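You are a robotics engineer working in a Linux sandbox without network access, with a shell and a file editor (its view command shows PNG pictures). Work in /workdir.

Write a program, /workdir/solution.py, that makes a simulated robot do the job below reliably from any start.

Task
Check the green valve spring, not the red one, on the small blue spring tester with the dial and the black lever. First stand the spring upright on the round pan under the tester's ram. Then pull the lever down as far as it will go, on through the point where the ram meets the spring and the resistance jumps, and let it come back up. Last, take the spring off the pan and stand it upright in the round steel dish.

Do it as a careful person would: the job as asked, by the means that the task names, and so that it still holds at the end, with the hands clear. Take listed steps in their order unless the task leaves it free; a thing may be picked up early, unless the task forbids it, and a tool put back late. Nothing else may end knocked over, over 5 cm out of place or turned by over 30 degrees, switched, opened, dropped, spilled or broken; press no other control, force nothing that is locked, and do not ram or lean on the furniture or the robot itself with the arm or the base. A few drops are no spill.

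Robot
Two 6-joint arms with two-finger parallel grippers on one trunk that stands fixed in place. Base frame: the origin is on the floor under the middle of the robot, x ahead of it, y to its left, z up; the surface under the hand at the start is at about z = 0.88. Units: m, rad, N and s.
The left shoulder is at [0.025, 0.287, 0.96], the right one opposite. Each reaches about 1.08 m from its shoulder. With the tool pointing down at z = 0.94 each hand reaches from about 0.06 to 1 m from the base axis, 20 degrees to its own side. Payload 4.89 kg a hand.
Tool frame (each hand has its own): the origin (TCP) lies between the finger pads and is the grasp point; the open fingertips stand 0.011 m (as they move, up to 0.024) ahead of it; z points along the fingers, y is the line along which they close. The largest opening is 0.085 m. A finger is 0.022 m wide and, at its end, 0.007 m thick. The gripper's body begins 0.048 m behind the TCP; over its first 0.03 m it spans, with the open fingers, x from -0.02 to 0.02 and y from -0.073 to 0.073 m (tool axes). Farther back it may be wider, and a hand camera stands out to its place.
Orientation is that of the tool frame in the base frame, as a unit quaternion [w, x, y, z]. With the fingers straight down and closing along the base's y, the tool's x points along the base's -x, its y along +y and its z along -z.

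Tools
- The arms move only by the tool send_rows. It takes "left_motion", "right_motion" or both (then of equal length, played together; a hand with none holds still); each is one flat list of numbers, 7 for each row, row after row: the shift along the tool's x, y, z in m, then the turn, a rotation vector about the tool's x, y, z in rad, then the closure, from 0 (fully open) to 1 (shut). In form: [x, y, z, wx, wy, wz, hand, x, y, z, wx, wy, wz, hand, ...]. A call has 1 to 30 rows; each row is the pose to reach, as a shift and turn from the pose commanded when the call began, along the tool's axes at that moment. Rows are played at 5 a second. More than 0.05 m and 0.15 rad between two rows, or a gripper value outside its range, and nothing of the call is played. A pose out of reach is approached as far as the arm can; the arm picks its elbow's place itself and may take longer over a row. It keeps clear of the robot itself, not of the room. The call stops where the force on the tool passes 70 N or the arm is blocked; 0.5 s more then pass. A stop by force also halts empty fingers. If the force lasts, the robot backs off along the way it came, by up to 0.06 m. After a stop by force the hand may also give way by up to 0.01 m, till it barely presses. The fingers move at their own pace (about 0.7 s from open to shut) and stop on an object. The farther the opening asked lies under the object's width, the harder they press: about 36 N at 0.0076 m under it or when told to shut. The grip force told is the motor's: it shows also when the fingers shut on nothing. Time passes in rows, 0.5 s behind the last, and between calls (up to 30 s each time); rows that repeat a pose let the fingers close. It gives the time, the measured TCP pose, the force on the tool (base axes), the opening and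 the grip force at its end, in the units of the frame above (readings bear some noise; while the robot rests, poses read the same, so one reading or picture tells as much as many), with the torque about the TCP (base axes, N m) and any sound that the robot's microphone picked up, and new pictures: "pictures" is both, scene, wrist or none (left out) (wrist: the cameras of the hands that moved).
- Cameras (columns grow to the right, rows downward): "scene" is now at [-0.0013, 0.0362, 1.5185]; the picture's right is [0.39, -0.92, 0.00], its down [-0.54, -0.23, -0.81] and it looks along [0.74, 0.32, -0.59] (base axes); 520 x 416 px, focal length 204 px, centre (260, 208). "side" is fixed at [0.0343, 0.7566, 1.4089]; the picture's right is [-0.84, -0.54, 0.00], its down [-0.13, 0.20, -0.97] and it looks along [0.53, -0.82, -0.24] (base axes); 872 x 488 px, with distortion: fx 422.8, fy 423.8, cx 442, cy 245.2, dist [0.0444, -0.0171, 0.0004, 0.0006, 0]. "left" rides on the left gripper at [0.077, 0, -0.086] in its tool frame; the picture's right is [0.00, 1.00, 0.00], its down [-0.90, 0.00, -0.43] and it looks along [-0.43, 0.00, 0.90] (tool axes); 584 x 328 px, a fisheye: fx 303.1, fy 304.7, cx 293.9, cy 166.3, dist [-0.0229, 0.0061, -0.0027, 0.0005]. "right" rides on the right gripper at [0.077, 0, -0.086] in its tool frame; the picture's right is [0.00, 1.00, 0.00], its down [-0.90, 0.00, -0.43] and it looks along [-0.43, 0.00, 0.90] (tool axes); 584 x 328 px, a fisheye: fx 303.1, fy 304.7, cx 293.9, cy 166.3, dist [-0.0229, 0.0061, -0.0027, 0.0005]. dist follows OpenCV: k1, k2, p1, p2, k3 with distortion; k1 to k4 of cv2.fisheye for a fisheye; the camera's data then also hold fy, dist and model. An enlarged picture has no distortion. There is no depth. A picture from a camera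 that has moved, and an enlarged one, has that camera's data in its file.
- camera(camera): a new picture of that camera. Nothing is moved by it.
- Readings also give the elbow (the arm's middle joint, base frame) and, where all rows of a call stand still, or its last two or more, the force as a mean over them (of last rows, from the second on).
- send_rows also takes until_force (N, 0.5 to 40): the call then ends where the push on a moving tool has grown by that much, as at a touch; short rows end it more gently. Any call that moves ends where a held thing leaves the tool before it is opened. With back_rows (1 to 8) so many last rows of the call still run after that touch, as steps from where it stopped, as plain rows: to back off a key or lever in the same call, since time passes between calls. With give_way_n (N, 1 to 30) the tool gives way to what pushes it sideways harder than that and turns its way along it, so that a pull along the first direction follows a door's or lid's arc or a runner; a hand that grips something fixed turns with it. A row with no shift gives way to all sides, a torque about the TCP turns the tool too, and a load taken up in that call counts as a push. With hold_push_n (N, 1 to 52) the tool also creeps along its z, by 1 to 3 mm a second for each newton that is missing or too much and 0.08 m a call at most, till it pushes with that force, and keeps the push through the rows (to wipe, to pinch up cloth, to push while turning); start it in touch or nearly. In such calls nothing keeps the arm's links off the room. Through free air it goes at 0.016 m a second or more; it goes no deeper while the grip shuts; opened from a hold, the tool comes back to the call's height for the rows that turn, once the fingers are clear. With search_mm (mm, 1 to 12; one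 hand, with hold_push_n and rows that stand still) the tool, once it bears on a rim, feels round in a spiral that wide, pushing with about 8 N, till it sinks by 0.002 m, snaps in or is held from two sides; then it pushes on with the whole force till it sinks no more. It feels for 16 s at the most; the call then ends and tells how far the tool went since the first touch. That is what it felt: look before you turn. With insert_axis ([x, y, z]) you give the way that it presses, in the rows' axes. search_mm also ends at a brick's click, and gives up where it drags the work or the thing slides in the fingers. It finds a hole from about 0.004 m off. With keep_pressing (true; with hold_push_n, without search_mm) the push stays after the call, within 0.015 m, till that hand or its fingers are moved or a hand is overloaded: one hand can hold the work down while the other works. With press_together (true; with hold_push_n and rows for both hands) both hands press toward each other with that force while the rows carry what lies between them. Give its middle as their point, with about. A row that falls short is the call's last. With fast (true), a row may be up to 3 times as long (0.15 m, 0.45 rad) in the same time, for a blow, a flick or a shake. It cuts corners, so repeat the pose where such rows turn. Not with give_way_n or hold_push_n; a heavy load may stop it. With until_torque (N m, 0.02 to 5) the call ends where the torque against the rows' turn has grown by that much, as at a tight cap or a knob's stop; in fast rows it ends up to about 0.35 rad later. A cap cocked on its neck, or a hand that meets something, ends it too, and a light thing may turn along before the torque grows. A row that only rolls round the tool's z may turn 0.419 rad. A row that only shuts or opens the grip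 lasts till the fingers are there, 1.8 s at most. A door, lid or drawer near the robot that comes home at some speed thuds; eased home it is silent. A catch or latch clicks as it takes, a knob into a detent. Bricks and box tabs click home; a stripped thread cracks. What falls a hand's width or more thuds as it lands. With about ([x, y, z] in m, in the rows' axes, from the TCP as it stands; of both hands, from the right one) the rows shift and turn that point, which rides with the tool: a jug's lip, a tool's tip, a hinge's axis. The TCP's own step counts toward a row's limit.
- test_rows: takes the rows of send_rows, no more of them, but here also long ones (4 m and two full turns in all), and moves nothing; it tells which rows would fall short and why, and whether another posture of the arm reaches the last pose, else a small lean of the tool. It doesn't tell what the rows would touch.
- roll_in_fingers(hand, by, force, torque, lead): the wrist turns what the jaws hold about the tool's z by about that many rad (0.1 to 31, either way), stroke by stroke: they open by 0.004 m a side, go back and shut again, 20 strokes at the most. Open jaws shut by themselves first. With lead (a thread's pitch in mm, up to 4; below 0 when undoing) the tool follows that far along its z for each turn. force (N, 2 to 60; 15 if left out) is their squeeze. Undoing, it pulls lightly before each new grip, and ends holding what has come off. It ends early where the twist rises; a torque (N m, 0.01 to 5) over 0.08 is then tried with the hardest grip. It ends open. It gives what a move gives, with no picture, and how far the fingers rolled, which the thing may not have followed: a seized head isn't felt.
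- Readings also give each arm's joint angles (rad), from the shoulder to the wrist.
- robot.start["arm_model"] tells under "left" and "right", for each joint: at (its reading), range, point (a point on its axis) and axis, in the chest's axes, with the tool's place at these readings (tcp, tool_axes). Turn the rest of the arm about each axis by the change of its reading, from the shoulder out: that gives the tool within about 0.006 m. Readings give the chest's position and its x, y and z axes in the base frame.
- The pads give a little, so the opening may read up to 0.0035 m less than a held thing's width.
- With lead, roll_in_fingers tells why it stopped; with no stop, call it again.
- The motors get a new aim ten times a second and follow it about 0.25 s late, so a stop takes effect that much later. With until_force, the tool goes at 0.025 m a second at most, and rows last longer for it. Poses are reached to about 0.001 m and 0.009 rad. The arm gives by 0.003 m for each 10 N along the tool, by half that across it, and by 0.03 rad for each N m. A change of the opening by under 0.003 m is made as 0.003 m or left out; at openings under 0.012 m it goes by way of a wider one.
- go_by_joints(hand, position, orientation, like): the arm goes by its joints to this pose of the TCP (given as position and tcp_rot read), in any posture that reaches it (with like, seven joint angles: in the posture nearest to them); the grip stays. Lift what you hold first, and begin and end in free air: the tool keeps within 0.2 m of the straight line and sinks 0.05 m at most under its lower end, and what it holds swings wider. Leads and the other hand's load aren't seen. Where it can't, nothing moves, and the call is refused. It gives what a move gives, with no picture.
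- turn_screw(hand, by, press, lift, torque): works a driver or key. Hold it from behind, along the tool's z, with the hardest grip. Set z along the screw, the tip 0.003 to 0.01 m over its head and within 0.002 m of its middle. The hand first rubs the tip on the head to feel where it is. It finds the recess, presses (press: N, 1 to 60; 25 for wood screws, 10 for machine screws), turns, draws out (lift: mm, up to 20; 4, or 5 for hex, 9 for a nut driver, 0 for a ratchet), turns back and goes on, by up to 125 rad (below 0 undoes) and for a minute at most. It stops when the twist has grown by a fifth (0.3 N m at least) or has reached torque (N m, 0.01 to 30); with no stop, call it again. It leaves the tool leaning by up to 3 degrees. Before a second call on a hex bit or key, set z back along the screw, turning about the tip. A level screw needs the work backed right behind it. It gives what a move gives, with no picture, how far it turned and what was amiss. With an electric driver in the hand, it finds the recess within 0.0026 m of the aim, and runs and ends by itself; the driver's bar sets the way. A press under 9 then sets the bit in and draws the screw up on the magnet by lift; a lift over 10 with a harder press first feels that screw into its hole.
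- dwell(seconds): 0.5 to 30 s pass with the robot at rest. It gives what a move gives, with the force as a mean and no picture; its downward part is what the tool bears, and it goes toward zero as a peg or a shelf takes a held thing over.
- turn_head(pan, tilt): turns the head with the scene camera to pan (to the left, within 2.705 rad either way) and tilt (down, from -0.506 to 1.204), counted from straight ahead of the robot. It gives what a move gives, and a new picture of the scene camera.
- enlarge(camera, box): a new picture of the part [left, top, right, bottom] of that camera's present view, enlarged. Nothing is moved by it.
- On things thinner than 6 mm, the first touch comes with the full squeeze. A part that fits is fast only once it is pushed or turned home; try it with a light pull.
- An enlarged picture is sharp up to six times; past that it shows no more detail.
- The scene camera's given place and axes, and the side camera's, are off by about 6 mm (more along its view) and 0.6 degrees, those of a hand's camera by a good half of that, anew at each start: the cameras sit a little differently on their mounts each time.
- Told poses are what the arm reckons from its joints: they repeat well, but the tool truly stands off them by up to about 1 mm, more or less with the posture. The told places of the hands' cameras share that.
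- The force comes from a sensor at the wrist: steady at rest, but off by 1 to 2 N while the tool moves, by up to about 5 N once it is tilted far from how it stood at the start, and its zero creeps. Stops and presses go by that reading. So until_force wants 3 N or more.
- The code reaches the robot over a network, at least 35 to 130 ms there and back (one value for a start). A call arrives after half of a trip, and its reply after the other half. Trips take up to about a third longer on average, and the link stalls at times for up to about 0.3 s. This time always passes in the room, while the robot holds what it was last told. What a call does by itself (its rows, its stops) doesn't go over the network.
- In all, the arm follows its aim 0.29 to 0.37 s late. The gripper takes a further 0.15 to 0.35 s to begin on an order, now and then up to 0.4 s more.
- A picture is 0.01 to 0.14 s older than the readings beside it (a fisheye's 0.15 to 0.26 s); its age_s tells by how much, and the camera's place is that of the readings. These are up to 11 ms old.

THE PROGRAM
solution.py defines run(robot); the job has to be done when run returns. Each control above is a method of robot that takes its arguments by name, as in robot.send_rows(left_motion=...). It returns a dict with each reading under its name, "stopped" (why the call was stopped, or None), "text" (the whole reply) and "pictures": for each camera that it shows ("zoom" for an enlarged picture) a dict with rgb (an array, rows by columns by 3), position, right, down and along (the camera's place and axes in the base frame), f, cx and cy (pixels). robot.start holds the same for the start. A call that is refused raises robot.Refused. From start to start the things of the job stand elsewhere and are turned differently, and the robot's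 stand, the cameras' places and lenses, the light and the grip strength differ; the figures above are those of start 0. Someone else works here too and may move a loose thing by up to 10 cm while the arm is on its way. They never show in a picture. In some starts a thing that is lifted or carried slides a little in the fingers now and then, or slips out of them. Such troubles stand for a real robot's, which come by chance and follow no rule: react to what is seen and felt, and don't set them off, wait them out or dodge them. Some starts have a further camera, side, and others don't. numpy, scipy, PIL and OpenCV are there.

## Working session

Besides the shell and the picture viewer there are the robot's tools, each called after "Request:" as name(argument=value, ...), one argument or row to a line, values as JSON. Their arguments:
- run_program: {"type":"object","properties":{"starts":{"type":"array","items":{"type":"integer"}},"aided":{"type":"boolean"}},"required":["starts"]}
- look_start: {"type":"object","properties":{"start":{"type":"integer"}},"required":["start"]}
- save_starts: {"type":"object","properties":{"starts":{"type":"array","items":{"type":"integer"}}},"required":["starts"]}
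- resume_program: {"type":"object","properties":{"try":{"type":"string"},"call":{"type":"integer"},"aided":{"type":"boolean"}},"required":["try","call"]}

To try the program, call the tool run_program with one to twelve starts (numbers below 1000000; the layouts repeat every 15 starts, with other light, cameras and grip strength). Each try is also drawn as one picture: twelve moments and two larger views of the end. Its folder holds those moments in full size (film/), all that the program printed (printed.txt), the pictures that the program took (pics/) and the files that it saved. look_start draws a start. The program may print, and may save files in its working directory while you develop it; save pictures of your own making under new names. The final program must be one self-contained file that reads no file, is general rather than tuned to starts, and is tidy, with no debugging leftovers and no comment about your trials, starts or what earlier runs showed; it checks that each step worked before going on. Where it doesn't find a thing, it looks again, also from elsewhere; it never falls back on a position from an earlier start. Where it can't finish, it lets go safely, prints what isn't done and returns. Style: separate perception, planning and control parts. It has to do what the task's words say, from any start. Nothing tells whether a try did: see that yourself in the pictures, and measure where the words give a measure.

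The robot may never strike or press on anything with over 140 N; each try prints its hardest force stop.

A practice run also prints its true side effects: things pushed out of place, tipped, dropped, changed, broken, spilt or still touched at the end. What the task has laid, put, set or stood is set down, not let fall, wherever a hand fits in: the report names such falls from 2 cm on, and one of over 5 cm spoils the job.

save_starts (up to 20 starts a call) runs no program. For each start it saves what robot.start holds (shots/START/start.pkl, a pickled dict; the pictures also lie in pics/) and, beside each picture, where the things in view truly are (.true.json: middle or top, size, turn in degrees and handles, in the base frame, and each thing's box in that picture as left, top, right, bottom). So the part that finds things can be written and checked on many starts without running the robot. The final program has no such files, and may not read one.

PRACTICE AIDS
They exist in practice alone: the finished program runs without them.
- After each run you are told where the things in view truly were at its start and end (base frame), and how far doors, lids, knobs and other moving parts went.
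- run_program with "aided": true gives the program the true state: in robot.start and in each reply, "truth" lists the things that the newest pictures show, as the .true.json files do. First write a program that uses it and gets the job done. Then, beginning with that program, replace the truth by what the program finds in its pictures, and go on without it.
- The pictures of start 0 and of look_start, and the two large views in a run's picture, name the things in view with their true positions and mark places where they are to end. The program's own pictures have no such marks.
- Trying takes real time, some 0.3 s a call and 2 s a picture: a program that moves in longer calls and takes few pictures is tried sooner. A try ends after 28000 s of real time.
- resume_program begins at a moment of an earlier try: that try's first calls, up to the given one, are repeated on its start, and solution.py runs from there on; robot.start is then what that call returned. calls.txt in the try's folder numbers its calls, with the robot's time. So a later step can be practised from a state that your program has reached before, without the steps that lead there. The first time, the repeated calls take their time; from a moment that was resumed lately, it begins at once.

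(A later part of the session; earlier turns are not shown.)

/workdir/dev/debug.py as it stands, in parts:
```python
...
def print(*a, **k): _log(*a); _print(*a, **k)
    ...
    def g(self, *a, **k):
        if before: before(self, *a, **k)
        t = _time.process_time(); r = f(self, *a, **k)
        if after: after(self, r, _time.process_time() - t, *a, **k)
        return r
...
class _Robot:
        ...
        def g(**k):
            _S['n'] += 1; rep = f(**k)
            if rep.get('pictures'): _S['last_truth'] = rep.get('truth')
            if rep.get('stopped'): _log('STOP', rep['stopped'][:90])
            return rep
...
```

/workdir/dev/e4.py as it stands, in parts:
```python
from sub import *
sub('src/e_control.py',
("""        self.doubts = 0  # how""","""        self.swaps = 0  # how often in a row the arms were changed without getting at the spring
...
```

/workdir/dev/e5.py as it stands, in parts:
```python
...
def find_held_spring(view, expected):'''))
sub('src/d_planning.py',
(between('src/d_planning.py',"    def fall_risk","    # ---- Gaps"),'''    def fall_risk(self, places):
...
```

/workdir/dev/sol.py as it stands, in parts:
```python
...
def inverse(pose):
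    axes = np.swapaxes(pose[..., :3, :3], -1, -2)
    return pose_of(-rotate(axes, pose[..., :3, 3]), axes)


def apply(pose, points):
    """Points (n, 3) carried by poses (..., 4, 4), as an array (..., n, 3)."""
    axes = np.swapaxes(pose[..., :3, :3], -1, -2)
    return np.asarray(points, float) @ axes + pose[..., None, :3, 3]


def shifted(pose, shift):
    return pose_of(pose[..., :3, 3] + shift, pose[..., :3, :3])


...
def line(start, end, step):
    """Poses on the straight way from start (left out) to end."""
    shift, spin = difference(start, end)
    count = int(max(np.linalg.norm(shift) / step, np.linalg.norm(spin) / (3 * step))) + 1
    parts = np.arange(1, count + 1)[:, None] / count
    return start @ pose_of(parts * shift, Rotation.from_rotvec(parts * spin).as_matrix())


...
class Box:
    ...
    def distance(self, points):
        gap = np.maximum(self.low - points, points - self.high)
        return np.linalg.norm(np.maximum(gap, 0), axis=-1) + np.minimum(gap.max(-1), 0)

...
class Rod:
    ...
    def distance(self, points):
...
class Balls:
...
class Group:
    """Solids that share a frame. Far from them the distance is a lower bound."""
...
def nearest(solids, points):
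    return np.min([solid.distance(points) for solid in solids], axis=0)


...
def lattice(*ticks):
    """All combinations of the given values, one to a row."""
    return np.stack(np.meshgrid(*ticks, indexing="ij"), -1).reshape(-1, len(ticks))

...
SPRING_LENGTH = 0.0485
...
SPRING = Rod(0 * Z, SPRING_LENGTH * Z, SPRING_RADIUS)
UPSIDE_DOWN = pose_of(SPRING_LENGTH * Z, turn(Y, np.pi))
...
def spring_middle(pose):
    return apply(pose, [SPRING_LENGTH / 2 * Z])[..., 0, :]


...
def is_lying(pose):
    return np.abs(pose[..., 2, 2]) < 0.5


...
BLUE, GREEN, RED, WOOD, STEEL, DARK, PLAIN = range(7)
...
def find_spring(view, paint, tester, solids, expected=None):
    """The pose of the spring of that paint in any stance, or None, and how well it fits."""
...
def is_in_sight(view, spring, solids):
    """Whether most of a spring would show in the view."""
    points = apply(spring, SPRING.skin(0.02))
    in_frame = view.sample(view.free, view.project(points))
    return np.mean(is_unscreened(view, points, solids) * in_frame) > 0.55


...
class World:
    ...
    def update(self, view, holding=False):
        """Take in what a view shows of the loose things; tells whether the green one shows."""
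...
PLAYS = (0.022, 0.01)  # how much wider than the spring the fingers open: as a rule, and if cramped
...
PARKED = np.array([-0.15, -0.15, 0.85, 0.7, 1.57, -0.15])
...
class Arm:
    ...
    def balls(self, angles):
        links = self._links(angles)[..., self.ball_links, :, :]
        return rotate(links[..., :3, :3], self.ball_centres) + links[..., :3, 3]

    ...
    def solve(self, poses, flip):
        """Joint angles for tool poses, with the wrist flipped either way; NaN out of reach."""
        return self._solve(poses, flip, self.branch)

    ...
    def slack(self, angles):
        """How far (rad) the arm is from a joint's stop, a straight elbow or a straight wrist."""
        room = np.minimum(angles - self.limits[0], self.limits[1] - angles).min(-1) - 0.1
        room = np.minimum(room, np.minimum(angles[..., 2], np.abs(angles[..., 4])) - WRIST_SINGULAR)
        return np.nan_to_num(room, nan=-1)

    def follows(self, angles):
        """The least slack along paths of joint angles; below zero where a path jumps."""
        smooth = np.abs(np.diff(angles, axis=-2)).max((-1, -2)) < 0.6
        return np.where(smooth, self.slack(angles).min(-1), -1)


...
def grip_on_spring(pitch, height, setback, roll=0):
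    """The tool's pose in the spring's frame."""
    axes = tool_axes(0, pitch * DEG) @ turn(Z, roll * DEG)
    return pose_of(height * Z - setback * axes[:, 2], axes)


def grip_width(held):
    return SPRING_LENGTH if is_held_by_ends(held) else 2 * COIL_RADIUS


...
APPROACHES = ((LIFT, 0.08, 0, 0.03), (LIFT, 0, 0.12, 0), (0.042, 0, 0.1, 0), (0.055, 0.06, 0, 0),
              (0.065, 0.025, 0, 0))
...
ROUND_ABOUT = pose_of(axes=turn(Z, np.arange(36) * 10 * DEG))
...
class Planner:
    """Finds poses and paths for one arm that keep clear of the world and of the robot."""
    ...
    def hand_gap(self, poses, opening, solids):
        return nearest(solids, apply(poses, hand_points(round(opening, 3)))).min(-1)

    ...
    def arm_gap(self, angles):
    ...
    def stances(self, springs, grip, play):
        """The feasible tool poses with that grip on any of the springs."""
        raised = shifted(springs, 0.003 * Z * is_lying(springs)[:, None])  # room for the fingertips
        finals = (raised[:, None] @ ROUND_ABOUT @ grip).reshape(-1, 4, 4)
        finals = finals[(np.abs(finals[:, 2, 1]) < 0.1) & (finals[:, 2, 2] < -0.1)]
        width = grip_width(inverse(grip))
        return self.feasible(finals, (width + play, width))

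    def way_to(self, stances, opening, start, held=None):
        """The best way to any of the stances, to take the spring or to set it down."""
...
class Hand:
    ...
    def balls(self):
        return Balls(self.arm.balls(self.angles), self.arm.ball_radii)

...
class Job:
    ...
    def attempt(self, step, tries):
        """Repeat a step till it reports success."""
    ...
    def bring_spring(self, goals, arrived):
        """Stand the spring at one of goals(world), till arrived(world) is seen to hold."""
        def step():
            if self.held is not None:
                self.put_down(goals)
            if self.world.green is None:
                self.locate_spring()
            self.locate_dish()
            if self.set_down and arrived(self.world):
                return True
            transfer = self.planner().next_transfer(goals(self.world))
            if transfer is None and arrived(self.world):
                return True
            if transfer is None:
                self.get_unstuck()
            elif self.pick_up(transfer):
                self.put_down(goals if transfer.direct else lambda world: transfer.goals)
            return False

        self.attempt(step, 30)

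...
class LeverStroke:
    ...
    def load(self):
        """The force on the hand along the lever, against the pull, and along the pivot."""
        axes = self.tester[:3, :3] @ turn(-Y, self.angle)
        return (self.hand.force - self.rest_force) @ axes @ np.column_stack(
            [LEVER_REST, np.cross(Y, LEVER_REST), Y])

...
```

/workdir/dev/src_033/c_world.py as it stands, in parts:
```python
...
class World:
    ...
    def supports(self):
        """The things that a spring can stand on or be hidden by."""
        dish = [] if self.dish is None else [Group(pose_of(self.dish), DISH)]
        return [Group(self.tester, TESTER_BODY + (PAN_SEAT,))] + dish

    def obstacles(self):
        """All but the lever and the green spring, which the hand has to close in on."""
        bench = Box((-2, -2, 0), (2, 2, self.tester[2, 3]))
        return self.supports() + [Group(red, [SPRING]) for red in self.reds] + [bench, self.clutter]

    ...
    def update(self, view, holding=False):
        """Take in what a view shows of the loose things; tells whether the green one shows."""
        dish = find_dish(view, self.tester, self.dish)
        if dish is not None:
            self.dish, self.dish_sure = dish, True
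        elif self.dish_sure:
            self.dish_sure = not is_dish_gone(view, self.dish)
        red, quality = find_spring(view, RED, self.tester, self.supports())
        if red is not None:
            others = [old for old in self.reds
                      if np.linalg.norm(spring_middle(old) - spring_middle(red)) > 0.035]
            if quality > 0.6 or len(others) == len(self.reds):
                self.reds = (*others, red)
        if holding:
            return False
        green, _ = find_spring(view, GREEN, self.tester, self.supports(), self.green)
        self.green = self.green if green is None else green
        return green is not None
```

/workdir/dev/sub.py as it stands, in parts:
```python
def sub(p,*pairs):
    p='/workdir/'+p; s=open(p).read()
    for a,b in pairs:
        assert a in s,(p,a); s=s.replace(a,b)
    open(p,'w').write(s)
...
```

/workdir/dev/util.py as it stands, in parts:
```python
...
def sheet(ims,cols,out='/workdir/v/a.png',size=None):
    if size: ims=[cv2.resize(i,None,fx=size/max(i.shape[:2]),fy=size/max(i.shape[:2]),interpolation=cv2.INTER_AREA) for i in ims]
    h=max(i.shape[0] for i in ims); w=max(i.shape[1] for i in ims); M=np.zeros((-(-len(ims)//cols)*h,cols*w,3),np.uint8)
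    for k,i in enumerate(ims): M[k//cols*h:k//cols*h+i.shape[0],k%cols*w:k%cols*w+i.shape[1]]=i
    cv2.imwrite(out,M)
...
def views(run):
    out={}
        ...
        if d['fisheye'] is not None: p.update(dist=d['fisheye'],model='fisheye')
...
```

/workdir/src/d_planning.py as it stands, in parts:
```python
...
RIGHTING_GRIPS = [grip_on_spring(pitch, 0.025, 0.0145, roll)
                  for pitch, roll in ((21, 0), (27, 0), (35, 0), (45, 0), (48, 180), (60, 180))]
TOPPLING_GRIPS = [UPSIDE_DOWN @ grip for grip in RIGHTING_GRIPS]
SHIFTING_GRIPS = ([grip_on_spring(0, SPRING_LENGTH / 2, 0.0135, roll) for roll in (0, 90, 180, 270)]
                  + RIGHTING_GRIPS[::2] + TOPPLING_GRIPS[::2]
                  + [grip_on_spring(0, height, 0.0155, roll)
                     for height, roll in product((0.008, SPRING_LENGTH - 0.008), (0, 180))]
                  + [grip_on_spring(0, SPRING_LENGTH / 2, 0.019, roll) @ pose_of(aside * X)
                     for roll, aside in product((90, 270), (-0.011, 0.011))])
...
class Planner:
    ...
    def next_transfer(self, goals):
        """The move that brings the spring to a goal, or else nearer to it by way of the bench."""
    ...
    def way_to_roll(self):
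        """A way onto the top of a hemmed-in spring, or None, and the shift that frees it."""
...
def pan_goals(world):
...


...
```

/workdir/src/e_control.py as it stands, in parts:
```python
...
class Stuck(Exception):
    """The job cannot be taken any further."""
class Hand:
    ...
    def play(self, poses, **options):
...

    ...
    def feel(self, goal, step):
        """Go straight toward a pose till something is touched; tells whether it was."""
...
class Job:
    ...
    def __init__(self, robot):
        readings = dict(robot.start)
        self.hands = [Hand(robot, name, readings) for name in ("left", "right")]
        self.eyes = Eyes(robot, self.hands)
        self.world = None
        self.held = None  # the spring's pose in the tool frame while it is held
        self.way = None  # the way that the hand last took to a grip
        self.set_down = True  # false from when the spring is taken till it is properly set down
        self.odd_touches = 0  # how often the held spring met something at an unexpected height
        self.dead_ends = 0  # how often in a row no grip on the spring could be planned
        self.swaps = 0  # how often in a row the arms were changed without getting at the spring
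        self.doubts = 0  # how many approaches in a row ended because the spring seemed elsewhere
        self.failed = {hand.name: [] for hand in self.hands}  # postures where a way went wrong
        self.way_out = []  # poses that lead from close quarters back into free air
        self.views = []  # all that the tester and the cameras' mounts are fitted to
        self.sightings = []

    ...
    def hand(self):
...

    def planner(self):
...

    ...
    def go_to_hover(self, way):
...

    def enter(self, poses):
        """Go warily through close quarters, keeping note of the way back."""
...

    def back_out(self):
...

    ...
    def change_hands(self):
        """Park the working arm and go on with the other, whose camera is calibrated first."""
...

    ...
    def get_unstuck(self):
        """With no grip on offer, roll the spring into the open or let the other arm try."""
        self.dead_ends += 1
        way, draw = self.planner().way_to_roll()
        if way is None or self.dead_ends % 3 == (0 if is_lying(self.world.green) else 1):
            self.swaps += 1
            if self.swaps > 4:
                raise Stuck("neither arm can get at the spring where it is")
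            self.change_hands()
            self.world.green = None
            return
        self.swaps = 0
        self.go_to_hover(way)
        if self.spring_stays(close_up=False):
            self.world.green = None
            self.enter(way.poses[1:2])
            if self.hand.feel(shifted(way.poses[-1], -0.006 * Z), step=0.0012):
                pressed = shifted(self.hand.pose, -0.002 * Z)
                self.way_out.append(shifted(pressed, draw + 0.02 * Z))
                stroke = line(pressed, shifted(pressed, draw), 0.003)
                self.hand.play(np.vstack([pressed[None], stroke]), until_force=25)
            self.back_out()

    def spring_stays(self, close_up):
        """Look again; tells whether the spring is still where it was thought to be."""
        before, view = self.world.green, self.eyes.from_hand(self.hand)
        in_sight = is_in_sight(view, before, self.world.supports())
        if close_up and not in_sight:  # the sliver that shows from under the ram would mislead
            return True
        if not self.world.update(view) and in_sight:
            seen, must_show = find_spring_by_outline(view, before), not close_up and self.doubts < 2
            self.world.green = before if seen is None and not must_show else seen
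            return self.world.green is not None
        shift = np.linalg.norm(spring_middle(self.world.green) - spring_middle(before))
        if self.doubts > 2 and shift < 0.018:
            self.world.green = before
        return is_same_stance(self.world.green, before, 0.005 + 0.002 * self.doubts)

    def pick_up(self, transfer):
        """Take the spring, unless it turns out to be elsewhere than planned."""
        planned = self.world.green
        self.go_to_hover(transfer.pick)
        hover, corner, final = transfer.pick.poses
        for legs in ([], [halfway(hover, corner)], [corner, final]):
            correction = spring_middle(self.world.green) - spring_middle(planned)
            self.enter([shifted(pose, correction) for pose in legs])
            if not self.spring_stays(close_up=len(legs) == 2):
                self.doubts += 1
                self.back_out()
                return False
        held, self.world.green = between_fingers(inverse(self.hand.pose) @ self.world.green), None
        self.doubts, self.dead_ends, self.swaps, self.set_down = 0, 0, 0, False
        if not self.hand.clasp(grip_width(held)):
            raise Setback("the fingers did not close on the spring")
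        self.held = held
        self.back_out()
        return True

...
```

```bash
cd /workdir/dev && cat > r5.py <<'EOF'
from util import *
W=pickle.load(open('worlds.pkl','rb')); A=W[4][1]; ob=Balls(A['left'].balls(PARKED),A['left'].ball_radii)
w=pickle.load(open('/tmp/w184.pkl','rb')); V=views('034_start184'); w.green=None; w.update(V[93]); g=w.green
print([spring_middle(r) for r in w.reds])
P=Planner(w,A['right'],np.array([-0.21,0,1.92,-0.15,-1.38,-0.1]),ob)
for pitch,h,sb,roll in product((10,25,40,55),(.04,),(.016,),(0,180)):
    grip=grip_on_spring(pitch,h,sb,roll); f=shifted(g,.003*Z)@ROUND_ABOUT@grip; f=f[(np.abs(f[:,2,1])<.1)&(f[:,2,2]<-.1)]
    sl=np.max([A['right'].slack(A['right'].solve(f,fl)) for fl in (1,-1)],0)
    print(pitch,roll,sl.round(2),[(type(s).__name__,(P.hand_gap(f,.0444,[s])*1e3).round()) for s in P.fixed+P.lever])
# clutter map
xs=np.arange(.6,1.0,.004); ys=np.arange(-.05,-.5,-.004); ims=[]
for z in (.9,.95,1.02,1.1):
    pts=lattice(xs[::-1],ys,[z]); d=nearest([s for s in P.fixed if not isinstance(s,Box)],pts).reshape(len(xs),len(ys)); im=np.dstack([np.clip(d*3000+60,0,255)*(d>0)]*3).astype(np.uint8)
    im[(SPRING.distance(apply(inverse(g),pts*[1,1,0]+[0,0,.897]))<0).reshape(d.shape)]=(0,200,0); ims.append(cv2.resize(im,None,fx=3,fy=3,interpolation=0))
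sheet(ims,4)
EOF
python r5.py
```

```text
[array([ 0.7421, -0.3096,  0.9069])]
10 0 [0.88] [('Group', array([71.])), ('Group', array([169.])), ('Group', array([6.])), ('Box', array([11.])), ('Clutter', array([6.])), ('Group', array([111.]))]
10 180 [0.88] [('Group', array([80.])), ('Group', array([169.])), ('Group', array([6.])), ('Box', array([11.])), ('Clutter', array([2.])), ('Group', array([111.]))]
25 0 [0.82] [('Group', array([35.])), ('Group', array([153.])), ('Group', array([0.])), ('Box', array([8.])), ('Clutter', array([30.])), ('Group', array([81.]))]
25 180 [0.82] [('Group', array([80.])), ('Group', array([153.])), ('Group', array([0.])), ('Box', array([8.])), ('Clutter', array([2.])), ('Group', array([81.]))]
40 0 [0.62] [('Group', array([21.])), ('Group', array([133.])), ('Group', array([-1.])), ('Box', array([6.])), ('Clutter', array([31.])), ('Group', array([82.]))]
40 180 [0.62] [('Group', array([47.])), ('Group', array([133.])), ('Group', array([-1.])), ('Box', array([6.])), ('Clutter', array([31.])), ('Group', array([80.]))]
55 0 [0.39] [('Group', array([-2.])), ('Group', array([115.])), ('Group', array([-2.])), ('Box', array([-3.])), ('Clutter', array([32.])), ('Group', array([87.]))]
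55 180 [0.39] [('Group', array([19.])), ('Group', array([115.])), ('Group', array([-2.])), ('Box', array([5.])), ('Clutter', array([32.])), ('Group', array([87.]))]
```

View /workdir/v/a.png

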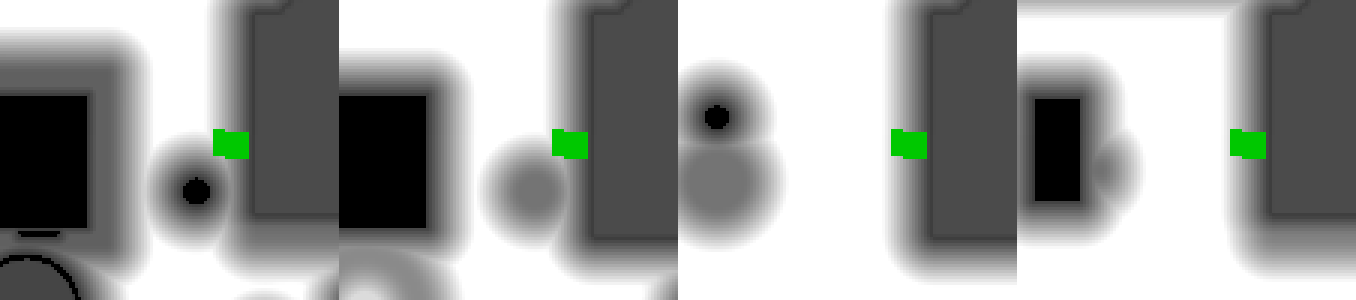

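```bash
cd /workdir && python - <<'EOF'
import sys; sys.path.insert(0,'dev')
from sub import sub
sub('src/d_planning.py',
("""SHIFTING_GRIPS = ([grip_on_spring(0, SPRING_LENGTH / 2, 0.0135, roll) for roll in (0, 90, 180, 270)]
                  + RIGHTING_GRIPS[::2] + TOPPLING_GRIPS[::2]
                  + [grip_on_spring(0, height, 0.0155, roll)
                     for height, roll in product((0.008, SPRING_LENGTH - 0.008), (0, 180))]
""","""END_GRIPS = [end @ grip_on_spring(pitch, SPRING_LENGTH - 0.008, 0.0155, roll) for pitch, end, roll
             in product((0, 10, 22, 40), (np.eye(4), UPSIDE_DOWN), (0, 180))]
SHIFTING_GRIPS = ([grip_on_spring(0, SPRING_LENGTH / 2, 0.0135, roll) for roll in (0, 90, 180, 270)]
                  + RIGHTING_GRIPS[::2] + TOPPLING_GRIPS[::2] + END_GRIPS
"""))
sub('src/e_control.py',
("""        self.dead_ends = 0  # how often in a row no grip on the spring could be planned
""","""        self.rolls = 0  # how often in a row this arm has rolled the spring to get at it
"""),
("""        self.dead_ends += 1
        way, draw = self.planner().way_to_roll()
        if way is None or self.dead_ends % 3 == (0 if is_lying(self.world.green) else 1):
            self.swaps += 1
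            if self.swaps > 4:
                raise Stuck("neither arm can get at the spring where it is")
            self.change_hands()
            self.world.green = None
            return
        self.swaps = 0
        self.go_to_hover(way)
        if self.spring_stays(close_up=False):
            self.world.green = None
            self.enter(way.poses[1:2])
            if self.hand.feel(shifted(way.poses[-1], -0.006 * Z), step=0.0012):
                pressed = shifted(self.hand.pose, -0.002 * Z)
                self.way_out.append(shifted(pressed, draw + 0.02 * Z))
                stroke = line(pressed, shifted(pressed, draw), 0.003)
                self.hand.play(np.vstack([pressed[None], stroke]), until_force=25)
            self.back_out()
""","""        way, draw = self.planner().way_to_roll()
        if way and self.rolls < 2 and (is_lying(self.world.green) or self.swaps):
            self.roll_spring(way, draw)
            return
        self.rolls, self.swaps = 0, self.swaps + 1
        if self.swaps > 6:
            raise Stuck("neither arm can get at the spring where it is")
        self.change_hands()
        self.world.green = None

    def roll_spring(self, way, draw):
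        \"\"\"Set the shut fingers on the spring and draw it along, unless it is elsewhere.\"\"\"
        self.go_to_hover(way)
        if not self.spring_stays(close_up=False):
            self.doubts += 1
            return
        self.world.green, self.doubts, self.rolls, self.swaps = None, 0, self.rolls + 1, 0
        self.enter(way.poses[1:2])
        if self.hand.feel(shifted(way.poses[-1], -0.006 * Z), step=0.0012):
            pressed = shifted(self.hand.pose, -0.002 * Z)
            self.way_out.append(shifted(pressed, draw + 0.02 * Z))
            stroke = line(pressed, shifted(pressed, draw), 0.003)
            self.hand.play(np.vstack([pressed[None], stroke]), until_force=25)
        self.back_out()
"""),
("self.doubts, self.dead_ends, self.swaps, self.set_down = 0, 0, 0, False","self.doubts, self.rolls, self.swaps, self.set_down = 0, 0, 0, False"))
EOF
./dbg.sh; cd dev; cat > r6.py <<'EOF'
from util import *
W=pickle.load(open('worlds.pkl','rb')); A=W[4][1]; ob=Balls(A['left'].balls(PARKED),A['left'].ball_radii)
w=pickle.load(open('/tmp/w184.pkl','rb')); V=views('034_start184')
for n in (93,99,138):
    w.green=None; w.update(V[n]); g=w.green
    P=Planner(w,A['right'],np.array([-0.21,0,1.92,-0.15,-1.38,-0.1]),ob); t=time.time(); tr=P.next_transfer(pan_goals(w))
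    print(n,spring_middle(g),g[:3,2],tr and (tr.pick.poses[-1][:3,2],tr.pick.opening,tr.pick.worth),time.time()-t)
EOF
python r6.py; sed -n 80,92p ../runs/034_start184/calls.txt | cut -c1-150
```

```text
93 [ 0.8053 -0.3561  0.8967] [0.0916 0.9958 0.    ] None 5.012787580490112
99 [ 0.8084 -0.37    0.8967] [ 0.8825 -0.4704  0.    ] None 4.870105266571045
138 [ 0.8024 -0.3609  0.8967] [0.2758 0.9612 0.    ] None 4.8445963859558105
80 161.8 s send_rows
81 162.9 s send_rows
82 163.0 s enlarge
83 168.7 s send_rows
84 173.4 s send_rows
85 176.1 s send_rows
86 178.2 s send_rows
87 178.2 s enlarge
88 179.1 s camera
89 180.2 s enlarge
90 187.3 s send_rows
91 188.8 s go_by_joints
92 193.3 s send_rows
```

```bash
cd /workdir/dev && cat > r7.py <<'EOF'
from util import *
W=pickle.load(open('worlds.pkl','rb')); A=W[4][1]; ob=Balls(A['left'].balls(PARKED),A['left'].ball_radii)
w=pickle.load(open('/tmp/w184.pkl','rb')); V=views('034_start184')
for n in (93,138):
  w.green=None; w.update(V[n]); g=w.green
  P=Planner(w,A['right'],np.array([-0.21,0,1.92,-0.15,-1.38,-0.1]),ob)
  for i,grip in enumerate(SHIFTING_GRIPS):
    for play in PLAYS:
        st=P.stances(g[None],grip,play)
        if not len(st[0]): continue
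        op=grip_width(inverse(grip))+play
        print(n,i,play,st[1],st[2],P.way_to(st,op,P.angles) is not None)
        for f,fl in zip(*st[:2]):
            for lift,back,lb,rise in APPROACHES:
                hv=shifted(f,(lift+rise)*Z-f[:3,2]*(back+lb*(X+Y))); ps=np.vstack([line(hv,shifted(f,lift*Z),.012),f[None]]); an=P.arm.solve(ps,fl)
                print('    ',fl,'slack %.2f arm %.0f hover %.0f way %.0f'%(P.arm.follows(an),1e3*P.arm_gap(an).min(),1e3*P.hand_gap(hv,op,P.fixed+P.lever),1e3*P.hand_gap(ps,op,P.fixed+P.lever).min()))
EOF
python r7.py
```

```text
93 14 0.022 [1] [0.0047] False
     1 slack 0.70 arm -50 hover 20 way 6
     1 slack 0.87 arm -49 hover 8 way 6
     1 slack 0.81 arm -49 hover 15 way 6
     1 slack 0.70 arm -49 hover 16 way 6
     1 slack 0.75 arm -49 hover 10 way 6
93 14 0.01 [1] [0.0047] False
     1 slack 0.70 arm -50 hover 20 way 6
     1 slack 0.87 arm -49 hover 11 way 6
     1 slack 0.81 arm -49 hover 19 way 6
     1 slack 0.70 arm -49 hover 16 way 6
     1 slack 0.75 arm -49 hover 10 way 6
138 18 0.01 [1] [0.0038] False
     1 slack 0.50 arm -48 hover 46 way 4
     1 slack 0.66 arm -48 hover 13 way 4
     1 slack 0.61 arm -48 hover 27 way 4
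     1 slack 0.52 arm -48 hover 39 way 4
     1 slack 0.60 arm -48 hover 27 way 4
```

```bash
cd /workdir && python - <<'EOF'
import sys; sys.path.insert(0,'dev')
from sub import sub
sub('src/c_world.py',
("""    def obstacles(self):
""","""    def screens(self):
        \"\"\"The same for the green spring, which may also be behind the red one.\"\"\"
        return self.supports() + [Group(red, [SPRING]) for red in self.reds[-1:]]

    def obstacles(self):
"""),
("find_spring(view, GREEN, self.tester, self.supports(), self.green)","find_spring(view, GREEN, self.tester, self.screens(), self.green)"))
sub('src/e_control.py',("is_in_sight(view, before, self.world.supports())","is_in_sight(view, before, self.world.screens())"))
EOF
./dbg.sh; cd dev; cat > r6.py <<'EOF'
from util import *
w=pickle.load(open('/tmp/w184.pkl','rb')); V=views('034_start184')
w.green=None
for n in (93,99,138):
    ok=w.update(V[n]); g=w.green
    print(n,ok,spring_middle(g),g[:3,2],is_in_sight(V[n],g,w.screens()))
EOF
python r6.py
```

```text
93 True [ 0.8053 -0.3561  0.8967] [0.0916 0.9958 0.    ] True
99 True [ 0.8169 -0.387   0.8967] [0.8304 0.5572 0.    ] True
138 True [ 0.8024 -0.3609  0.8967] [0.2758 0.9612 0.    ] True
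```

Request:
resume_program(
  try="034_start184",
  call=92,
)

```text
start 184: the program ran to its end; ended at 1366 s after 417 calls; force stops 0; side effects: none; picture: runs/035_start184/film.png
truly, at the start (base frame, m): valve spring middle [0.534, -0.211, 0.897], turned 8.0 degrees; spring tester pan top [0.755, -0.1, 0.965], turned -90.0 degrees; spring tester lever middle [0.696, -0.146, 1.235], turned to -0.0 degrees (shut 0.0, open 75.0); parts dish top [0.587, -0.087, 0.894], turned 164.0 degrees
truly, at the end (base frame, m): valve spring middle [0.591, -0.085, 0.911], turned -167.0 degrees; spring tester pan top [0.755, -0.1, 0.965], turned -90.0 degrees; spring tester lever middle [0.696, -0.146, 1.235], turned to -0.0 degrees (shut 0.0, open 75.0); parts dish top [0.587, -0.087, 0.894], turned 164.0 degrees
truly, parts that move: spring tester lever turns from 0 (shut) to 75 (open) degrees: -0 at the start, -0 to 74.9 on the way, -0 at the end; first spring retainer slides from 0 (shut) to 16 (open) mm: -0 at the start, -0 to 16 on the way, -0 at the end; spring tester ram slides from 0 (shut) to 40 (open) mm: 0 at the start, 0 to 40 on the way, 0 at the end; second spring retainer slides from 0 (shut) to 16 (open) mm: -0 at the start, -0 to -0 on the way, -0 at the end; bearing heater lid turns from 0 (shut) to 100 (open) degrees: -0 at the start, -0 to -0 on the way, -0 at the end; bearing heater switch turns from 0 (shut) to 90 (open) degrees: 0 at the start, 0 to 0 on the way, 0 at the end; spark test button slides from 0 (shut) to 4 (open) mm: -0 at the start, -0 to -0 on the way, -0 at the end; spark plug tester hood turns from 0 (shut) to 100 (open) degrees: -0 at the start, -0 to -0 on the way, -0 at the end
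Setback: stopped in row 4 (right hand): the held thing left the tool; the commanded pose is now the measured one
Setback: stopped in row 7 (right hand): the held thing left the tool; the commanded pose is now the measured one
Setback: stopped in row 7 (right hand): the held thing left the tool; the commanded pose is now the measured one
Done: the spring was tested and stands in the dish.
```

```bash
cd /workdir && grep -v "aim\|travel\|survey\|pads" runs/035_start184/log.txt | cut -c1-175 | tail -n +12 | head -150
```

```text
[ 26 244.5]  see#26 right G (array([ 0.808, -0.364,  0.897]), 0) R - D -
[ 26 244.5] transfer 5.1s None
[ 26 244.5] roll 0.2s at [ 0.797 -0.359  0.936] z [ 0.54 -0.64 -0.54] y [ 0.77  0.64 -0.  ] open 0 worth 6.7 q5 2.4 [-0.0242  0.014   0.    ]
[ 28 252.9]  see#28 right G (array([ 0.807, -0.361,  0.897]), 0) R - D -
[ 31 263.6] STOP stopped in row 23 (right hand): the force on the tool changed by as much as was asked; the
[ 31 268.8] feel True left 12.8 F [-1.7  0.4  0. ] T [-0.11 -0.2   0.11]
[ 35 275.1]  see#35 right G (array([ 0.786, -0.341,  0.897]), 0) R - D -
[ 42 303.2]  see#42 right G (array([ 0.782, -0.352,  0.897]), 0) R [ 0.741 -0.31   0.9  ] D -
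[ 42 303.2] transfer 4.3s None
[ 42 303.2] roll 0.3s at [ 0.779 -0.336  0.939] z [ 0.55 -0.46 -0.69] y [ 0.64  0.77 -0.  ] open 0 worth -10.4 q5 2.1 [-0.0263 -0.0096  0.    ]
[ 47 323.1]  see#47 right G (array([ 0.781, -0.353,  0.897]), 0) R [ 0.741 -0.31   0.9  ] D -
[ 50 336.1] STOP stopped in row 21 (right hand): the force on the tool changed by as much as was asked; the
[ 50 340.8] feel True left 6.6 F [-1.9  0.6  0.1] T [-0.11 -0.24  0.06]
[ 54 347.9]  see#54 right G (array([ 0.768, -0.356,  0.897]), 0) R [ 0.742 -0.31   0.9  ] D -
[ 59 365.0]  see#59 right G (array([ 0.77 , -0.356,  0.897]), 0) R [ 0.741 -0.311  0.9  ] D -
[ 59 365.0] transfer 4.8s None
[ 59 365.0] roll 0.3s at [ 0.77  -0.342  0.94 ] z [ 0.44 -0.37 -0.82] y [ 0.64  0.77 -0.  ] open 0 worth -6.8 q5 2.0 [-0.0242 -0.014   0.    ]
[ 80 398.6]  see#68 scene G (array([ 0.767, -0.367,  0.897]), 0) R [ 0.74  -0.313  0.9  ] D [ 0.588 -0.089  0.897]
[ 80 398.6]  see#72 scene G (array([ 0.768, -0.368,  0.897]), 0) R [ 0.739 -0.312  0.9  ] D [ 0.588 -0.089  0.897]
[ 80 398.6]  see#76 scene G (array([ 0.768, -0.368,  0.897]), 0) R [ 0.739 -0.312  0.9  ] D [ 0.586 -0.085  0.897]
[ 80 398.6]  see#80 scene G (array([ 0.769, -0.369,  0.897]), 0) R [ 0.739 -0.312  0.9  ] D -
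[ 80 398.6]  see#67 left G - R [ 0.741 -0.31   0.9  ] D -
[ 80 398.6]  see#71 left G (array([ 0.788, -0.38 ,  0.9  ]), 1) R [ 0.742 -0.309  0.9  ] D [ 0.588 -0.086  0.897]
[ 80 398.6]  see#75 left G (array([ 0.777, -0.382,  0.9  ]), 1) R [ 0.74  -0.309  0.9  ] D [ 0.586 -0.086  0.897]
[ 80 398.6]  see#79 left G (array([ 0.778, -0.377,  0.9  ]), 1) R [ 0.741 -0.309  0.9  ] D -
[ 81 398.6]  see#81 left G (array([ 0.77 , -0.374,  0.897]), 0) R [ 0.741 -0.31   0.9  ] D -
[ 81 398.6] transfer 1.8s None
[ 81 398.6] roll 0.2s None [-0.0276  0.0049  0.    ]
[ 85 440.7]  see#85 right G - R - D [ 0.59  -0.088  0.897]
[ 86 440.7]  see#86 right G - R - D [ 0.589 -0.088  0.897]
[ 87 440.7]  see#87 scene G (array([ 0.742, -0.35 ,  0.897]), 0) R [ 0.739 -0.311  0.9  ] D [ 0.588 -0.085  0.897]
[ 91 456.1]  see#91 right G (array([ 0.77 , -0.356,  0.897]), 0) R [ 0.741 -0.311  0.9  ] D -
[ 91 456.1] transfer 5.3s None
[ 91 456.1] roll 0.3s at [ 0.773 -0.346  0.941] z [ 0.17 -0.3  -0.94] y [ 0.87  0.5  -0.  ] open 0 worth -5.4 q5 1.9 [-0.0214 -0.018   0.    ]
[ 96 475.8]  see#96 right G (array([ 0.772, -0.36 ,  0.897]), 0) R [ 0.743 -0.31   0.9  ] D -
[ 96 475.8] transfer 5.2s None
[ 96 475.8] roll 0.3s at [ 0.778 -0.352  0.941] z [ 0.12 -0.32 -0.94] y [ 0.94  0.34 -0.  ] open 0 worth 4.6 q5 1.9 [-0.0263 -0.0096  0.    ]
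[ 98 484.9]  see#98 right G (array([ 0.77 , -0.356,  0.897]), 0) R [ 0.743 -0.31   0.9  ] D -
[101 496.0] STOP stopped in row 29 (right hand): the force on the tool changed by as much as was asked; the
[101 502.4] feel True left 5.6 F [ 0.  -0.3  1.3] T [ 0.04  0.04 -0.01]
[105 509.3]  see#105 right G (array([ 0.763, -0.361,  0.897]), 0) R [ 0.739 -0.308  0.9  ] D -
[109 522.3]  see#109 right G (array([ 0.763, -0.362,  0.897]), 0) R [ 0.738 -0.309  0.9  ] D -
[109 522.3] transfer 5.4s None
[109 522.3] roll 0.3s at [ 0.768 -0.354  0.941] z [ 0.06 -0.34 -0.94] y [ 0.98  0.17 -0.  ] open 0 worth -3.4 q5 1.9 [-0.0276 -0.0049  0.    ]
[113 540.9]  see#113 right G (array([ 0.762, -0.357,  0.897]), 0) R [ 0.739 -0.308  0.9  ] D -
[116 551.5] STOP stopped in row 29 (right hand): the force on the tool changed by as much as was asked; the
[116 557.8] feel True left 5.7 F [-0.5 -0.6  0.7] T [ 0.07 -0.02  0.  ]
[120 564.9]  see#120 right G (array([ 0.74 , -0.359,  0.897]), 0) R [ 0.738 -0.307  0.9  ] D -
[124 578.1]  see#124 right G (array([ 0.739, -0.359,  0.897]), 0) R [ 0.737 -0.308  0.9  ] D -
[124 578.1] transfer 5.5s None
[124 578.1] roll 0.3s at [ 0.723 -0.341  0.936] z [ 0.73 -0.42 -0.54] y [ 0.5   0.87 -0.  ] open 0 worth -5.7 q5 -2.2 [ 0.018  -0.0214  0.    ]
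[129 598.2]  see#129 left G - R - D [ 0.588 -0.089  0.897]
[130 598.2]  see#130 left G (array([ 0.744, -0.386,  0.9  ]), 1) R [ 0.734 -0.314  0.9  ] D [ 0.588 -0.088  0.897]
[130 598.2] transfer 0.3s None
[130 598.2] roll 0.2s at [ 0.736 -0.368  0.952] z [ 0.64 -0.54 -0.54] y [ 0.64  0.77 -0.  ] open 0 worth -4.8 q5 1.6 [0.0096 0.0263 0.    ]
[135 618.6]  see#135 left G (array([ 0.738, -0.361,  0.897]), 0) R - D -
[135 618.6] transfer 1.7s None
[135 618.6] roll 0.2s None [ 0.0214 -0.018   0.    ]
[139 637.0]  see#139 right G - R - D [ 0.59  -0.088  0.897]
[140 637.0]  see#140 right G - R - D [ 0.591 -0.087  0.897]
[141 637.0]  see#141 scene G (array([ 0.742, -0.368,  0.897]), 0) R [ 0.733 -0.308  0.9  ] D [ 0.586 -0.085  0.897]
[145 651.9]  see#145 right G (array([ 0.74 , -0.359,  0.897]), 0) R [ 0.738 -0.308  0.9  ] D -
[145 651.9] transfer 5.4s None
[145 651.9] roll 0.3s at [ 0.724 -0.341  0.936] z [ 0.73 -0.42 -0.54] y [ 0.5   0.87 -0.  ] open 0 worth -6.2 q5 -2.2 [ 0.018  -0.0214  0.    ]
[148 666.5]  see#148 right G (array([ 0.735, -0.355,  0.897]), 0) R - D -
[150 674.9] STOP stopped in row 7 (right hand): the force on the tool changed by as much as was asked; the 
[150 676.9] feel True left 6.8 F [-3.   1.   0.3] T [-0.09 -0.27  0.07]
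[154 685.0]  see#154 right G (array([ 0.733, -0.354,  0.897]), 0) R - D -
[157 695.8]  see#157 right G (array([ 0.742, -0.36 ,  0.897]), 0) R [ 0.737 -0.309  0.9  ] D -
[157 695.8] transfer 6.2s None
[157 695.8] roll 0.4s at [ 0.732 -0.35   0.936] z [ 0.83 -0.15 -0.54] y [-0.17 -0.98  0.  ] open 0 worth 2.0 q5 -1.7 [-0.0276 -0.0049  0.    ]
[159 706.0]  see#159 right G (array([ 0.739, -0.361,  0.897]), 0) R [ 0.737 -0.308  0.9  ] D -
[161 713.2] STOP stopped in row 6 (right hand): the force on the tool changed by as much as was asked; the 
[161 715.0] feel True left 6.6 F [-3.7  1.2  0.5] T [-0.17 -0.32 -0.16]
[165 721.9]  see#165 right G (array([ 0.73 , -0.36 ,  0.897]), 0) R [ 0.737 -0.308  0.9  ] D -
[167 725.5]  see#167 right G (array([ 0.731, -0.364,  0.897]), 0) R [ 0.737 -0.308  0.9  ] D -
[167 725.5] transfer 0.2s ('at [ 0.732 -0.351  0.914] z [-0.03 -0.36 -0.93] y [ 1.   -0.09  0.  ] open 56 worth -17.7 q5 1.9', True)
[173 742.5]  see#173 right G (array([ 0.733, -0.362,  0.897]), 0) R [ 0.739 -0.308  0.9  ] D -
[175 747.3]  see#175 right G (array([ 0.733, -0.362,  0.897]), 0) R [ 0.738 -0.308  0.9  ] D -
[179 756.9] clasp True 0.0359 35.7 F [ 0.4 -0.4  0.7]
[181 759.0] STOP stopped in row 4 (right hand): the held thing left the tool; the commanded pose is now the
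[181 760.3] move miss (array([-0.    , -0.0001,  0.    ]), array([ 0.0028, -0.0001, -0.0005])) [ 0.4 -1.   0.3] [0.051 0.518 1.312 1.782 1.936 1.717] 
[181 760.3] Setback: stopped in row 4 (right hand): the held thing left the tool; the commanded pose is now the measured one
[184 763.9]  see#184 right G (array([ 0.709, -0.36 ,  0.897]), 0) R [ 0.738 -0.305  0.9  ] D -
[189 777.6]  see#189 right G (array([ 0.706, -0.366,  0.897]), 0) R [ 0.736 -0.306  0.9  ] D -
[189 777.6] transfer 0.2s ('at [ 0.707 -0.352  0.914] z [-0.02 -0.36 -0.93] y [ 1.   -0.05  0.  ] open 56 worth -15.8 q5 1.9', True)
[194 791.3]  see#194 right G (array([ 0.709, -0.36 ,  0.897]), 0) R [ 0.738 -0.305  0.9  ] D -
[194 791.3] transfer 5.6s None
[194 791.3] roll 0.4s at [ 0.696 -0.349  0.936] z [ 0.83 -0.15 -0.54] y [ 0.17  0.98 -0.  ] open 0 worth 12.3 q5 1.7 [-0.0263 -0.0096  0.    ]
[197 806.8]  see#197 right G (array([ 0.681, -0.37 ,  0.897]), 0) R [ 0.815 -0.305  0.9  ] D -
[197 806.8] transfer 1.8s ('at [ 0.686 -0.364  0.914] z [ 0.1  -0.14 -0.98] y [0.81 0.58 0.  ] open 70 worth 4.9 q5 1.7', False)
[200 817.9]  see#200 right G (array([ 0.709, -0.36 ,  0.897]), 0) R [ 0.737 -0.305  0.9  ] D -
[200 817.9] transfer 6.5s None
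[200 817.9] roll 0.4s at [ 0.7   -0.351  0.938] z [ 0.72  0.   -0.69] y [-0.  1. -0.] open 0 worth 13.0 q5 1.4 [-0.0263 -0.0096  0.    ]
[203 832.8]  see#203 right G (array([ 0.7  , -0.36 ,  0.897]), 0) R - D -
[205 840.4] STOP stopped in row 7 (right hand): the force on the tool changed by as much as was asked; the 
[205 842.3] feel True left 6.4 F [-2.8  0.8  0.9] T [-0.15 -0.32 -0.16]
[209 848.8]  see#209 right G (array([ 0.695, -0.368,  0.897]), 0) R - D -
[213 862.2]  see#213 right G (array([ 0.694, -0.368,  0.897]), 0) R [ 0.736 -0.306  0.9  ] D -
[213 862.2] transfer 0.2s ('at [ 0.693 -0.355  0.914] z [ 0.01 -0.36 -0.93] y [1.   0.03 0.  ] open 56 worth -9.9 q5 1.9', True)
[219 878.0]  see#219 right G (array([ 0.699, -0.363,  0.897]), 0) R [ 0.738 -0.305  0.9  ] D -
[219 878.0] transfer 2.3s ('at [ 0.68  -0.361  0.914] z [ 0.33  0.1  -0.94] y [ 0.31 -0.95 -0.  ] open 70 worth 6.5 q5 1.4', False)
[222 889.1]  see#222 right G (array([ 0.698, -0.363,  0.897]), 0) R [ 0.738 -0.305  0.9  ] D -
[224 893.3]  see#224 right G (array([ 0.7  , -0.366,  0.897]), 0) R [ 0.738 -0.306  0.9  ] D -
[227 900.6]  see#227 right G (array([ 0.698, -0.363,  0.897]), 0) R [ 0.738 -0.306  0.9  ] D -
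[228 906.5] clasp True 0.0359 32.0 F [-2.2  0.7  4.4]
[232 911.6]  see#232 right G - R [ 0.738 -0.306  0.9  ] D -
[232 911.6] grip True c [ 9.7  7.2 21.8] pitch -0.0 true [] w 0.0359
[232 911.6] unload 0.4s at [ 0.614 -0.354  0.923] z [-0.   -0.64 -0.77] y [ 1. -0. -0.] open 70 worth 18.1 q5 2.2
[234 917.1]  see#234 right G - R - D -
[234 917.1] grip True c [ 9.7  7.2 21.8] pitch -0.0 true [] w 0.0359
[236 919.7]  see#236 right G - R - D -
[236 919.7] grip True c [ 9.7  7.2 21.8] pitch -0.0 true [] w 0.0359
[239 923.9] STOP stopped in row 20 (right hand): the force on the tool changed by as much as was asked; the
[239 928.4] feel True left 35.1 F [ 0.5 -0.9  1.2] T [ 0.14  0.03 -0.06]
[245 936.1]  see#245 right G (array([ 0.631, -0.353,  0.897]), 0) R - D -
[250 951.6]  see#250 right G (array([ 0.63 , -0.362,  0.897]), 0) R [ 0.736 -0.307  0.9  ] D -
[250 951.6] transfer 0.5s ('at [ 0.616 -0.362  0.914] z [ 0.36  0.   -0.93] y [-0.01  1.    0.  ] open 56 worth 0.5 q5 1.5', True)
[255 967.6]  see#255 right G (array([ 0.63 , -0.362,  0.897]), 0) R [ 0.739 -0.305  0.9  ] D -
[257 974.5]  see#257 right G (array([ 0.63 , -0.362,  0.897]), 0) R [ 0.739 -0.304  0.9  ] D -
[260 982.3]  see#260 right G (array([ 0.63 , -0.362,  0.897]), 0) R [ 0.724 -0.29   0.897] D -
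[261 987.6] clasp True 0.0359 35.1 F [-1.9  0.2  0.4]
[263 988.5] STOP stopped in row 7 (right hand): the held thing left the tool; the commanded pose is now the
[263 990.5] move miss (array([ 0.0004,  0.0003, -0.0006]), array([-0.002 , -0.0023,  0.0004])) [-1.8  0.6  0. ] [-0.173  0.056  2.115  2.527  1.506 -0.164] 
[263 990.5] Setback: stopped in row 7 (right hand): the held thing left the tool; the commanded pose is now the measured one
[266 994.7]  see#266 right G (array([ 0.587, -0.356,  0.897]), 0) R [ 0.74  -0.304  0.9  ] D -
[270 1009.7]  see#270 right G (array([ 0.586, -0.356,  0.897]), 0) R [ 0.736 -0.306  0.9  ] D -
[270 1009.7] transfer 0.6s ('at [ 0.573 -0.355  0.914] z [ 0.36 -0.02 -0.93] y [0.06 1.   0.  ] open 56 worth 0.3 q5 1.5', True)
[274 1024.8]  see#274 right G (array([ 0.587, -0.356,  0.897]), 0) R [ 0.74  -0.305  0.9  ] D -
[276 1031.9]  see#276 right G (array([ 0.587, -0.355,  0.897]), 0) R [ 0.741 -0.304  0.9  ] D -
[279 1039.1]  see#279 right G (array([ 0.587, -0.355,  0.897]), 0) R - D -
[280 1042.8] clasp True 0.0359 35.9 F [-2.   0.4  0.8]
[283 1045.8] STOP stopped in row 7 (right hand): the held thing left the tool; the commanded pose is now the
[283 1047.7] move miss (array([ 0.0002,  0.0001, -0.0002]), array([0.0024, 0.0042, 0.0015])) [-1.7  0.7 -0.2] [-0.162 -0.161  2.166  2.365  1.529 -0.094] 
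[283 1047.7] Setback: stopped in row 7 (right hand): the held thing left the tool; the commanded pose is now the measured one
[285 1049.6]  see#285 right G (array([ 0.69 , -0.303,  0.897]), 0) R [ 0.743 -0.3    0.9  ] D -
[289 1064.2]  see#289 right G (array([ 0.689, -0.304,  0.897]), 0) R [ 0.74  -0.303  0.9  ] D -
[289 1064.2] transfer 2.5s ('at [ 0.684 -0.315  0.909] z [ 0.66  0.39 -0.64] y [ 0.51 -0.86  0.  ] open 70 worth 4.0 q5 -0.9', False)
[292 1073.3]  see#292 right G (array([ 0.682, -0.304,  0.897]), 0) R [ 0.74  -0.303  0.9  ] D -
[292 1073.3] transfer 2.6s ('at [ 0.679 -0.316  0.909] z [ 0.58  0.5  -0.64] y [ 0.66 -0.75  0.  ] open 70 worth 5.4 q5 -0.8', False)
[294 1080.4]  see#294 right G (array([ 0.683, -0.306,  0.897]), 0) R [ 0.74  -0.303  0.9  ] D -
[296 1086.2]  see#296 right G (array([ 0.683, -0.305,  0.897]), 0) R [ 0.74  -0.302  0.9  ] D -
[299 1093.3]  see#299 right G (array([ 0.683, -0.305,  0.897]), 0) R [ 0.74  -0.302  0.9  ] D -
[300 1098.7] clasp True 0.0366 31.5 F [-4.2  2.3  3.4]
[304 1105.2]  see#304 right G - R [ 0.739 -0.303  0.9  ] D -
[304 1105.2] grip True c [-2.  -7.2 15.7] pitch -0.0 true [] w 0.0359
[304 1105.2] unload 0.4s at [ 0.587 -0.296  0.914] z [ 0.56 -0.32 -0.77] y [-0.5  -0.87  0.  ] open 70 worth 13.2 q5 -2.0
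[306 1111.9]  see#306 right G - R [ 0.742 -0.302  0.9  ] D -
[306 1111.9] grip True c [-2.  -7.2 15.7] pitch -0.0 true [] w 0.0359
[308 1115.8]  see#308 right G - R [ 0.74  -0.302  0.9  ] D -
```

```bash
cd /workdir && python - <<'EOF'
import sys; sys.path.insert(0,'dev')
from sub import sub
sub('src/e_control.py',("self.rolls < 2 and","self.rolls < 3 and"),("self.attempt(step, 30)","self.attempt(step, 45)"))
import re,glob
for f in glob.glob('src/*.py'):
    s=open(f).read(); t=re.sub(r'\n{4,}','\n\n\n',s)
    if s!=t: open(f,'w').write(t); print('blank lines',f)
EOF
./build.sh && cp dev/sol.py solution.py && rm -rf dev/src_036 && cp -r src dev/src_036
awk 'length>100' solution.py; python -m pyflakes solution.py 2>&1 | head; python - <<'EOF'
import ast,re
src=open('/workdir/solution.py').read(); t=ast.parse(src)
names=[]
for n in ast.walk(t):
    if isinstance(n,(ast.FunctionDef,ast.ClassDef)): names.append(n.name)
for n in t.body:
    if isinstance(n,ast.Assign):
        for x in ast.walk(n.targets[0]):
            if isinstance(x,ast.Name): names.append(x.id)
    if isinstance(n,(ast.Import,ast.ImportFrom)): names+=[a.asname or a.name for a in n.names]
print('unused:',[n for n in set(names) if len(re.findall(r'\b'+n+r'\b',src))<2])
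print('4+ newlines:',len(re.findall(r'\n{4,}',src)),'open(' in src,'truth' in src)
EOF
grep -n "^# ====" -B3 solution.py | grep -v "^--" | cut -c1-60 | head -60; wc -l solution.py; md5sum solution.py
```

```text
python3.13: No module named pyflakes
unused: ['run']
4+ newlines: 1 False False
15-from scipy import ndimage
16-from scipy.spatial.transform import Rotation
17-
18:# =======================================================
19-# Geometry
20:# =======================================================
207-    """All combinations of the given values, one to a ro
208-    return np.stack(np.meshgrid(*ticks, indexing="ij"), 
209-
210:# ======================================================
211-# Shapes of the things and of the hand
212:# ======================================================
334-            and pose[:3, 2] @ other[:3, 2] > 0.98)
335-
336-
337:# ======================================================
338-# Perception
339:# ======================================================
1184-        return None
1185-
1186-
1187:# =====================================================
1188-# Planning
1189:# =====================================================
1682-    return pose_of(world.dish + DISH_FLOOR * Z + offset
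1683-
1684-
1685:# =====================================================
1686-# Control
1687:# =====================================================
2295 solution.py
a00f9853295b81e937e20c5543fe8936  solution.py
```

```bash
cd /workdir && tail -c 120 src/c_perception.py | cat -A | tail -4; head -3 src/c_things.py | cat -A; sed -i '1{/^$/d}' src/c_things.py; sed -i '1i\\' src/c_things.py; python - <<'EOF'
s=open('/workdir/src/c_perception.py').read().rstrip('\n')+'\n\n\n'; open('/workdir/src/c_perception.py','w').write(s)
s=open('/workdir/src/c_things.py').read().lstrip('\n'); open('/workdir/src/c_things.py','w').write(s)
s=open('/workdir/src/a_geometry.py').read().rstrip('\n')+'\n\n\n'; open('/workdir/src/a_geometry.py','w').write(s)
EOF
./build.sh && cp dev/sol.py solution.py && python - <<'EOF'
import re
src=open('/workdir/solution.py').read()
print(len(re.findall(r'\n{4,}',src)), [m.group(2) for m in re.finditer(r'([^\n])\n\n?((?:def|class) \w+)',src) if m.group(1)!='-' and m.group(1)!='='][:20])
EOF
python -c "import solution"; rm -rf __pycache__; md5sum solution.py
```

```text
], turn(Z, values[3]))$
    return fit_outline(views, tester_outline, place, [0.03, 0.03, 0.03, 0.3], reaches, mounts)$
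$
$
$
def find_lever(view, tester):$
    """How far down the lever is, going by the foot of the ram that it drives, or None."""$
0 ['class Box', 'class Rod', 'class Balls', 'def hand_points', 'class World', 'class Way', 'class Transfer']
9581f73d18cc04123cf466bb9c4bd35f  solution.py
```

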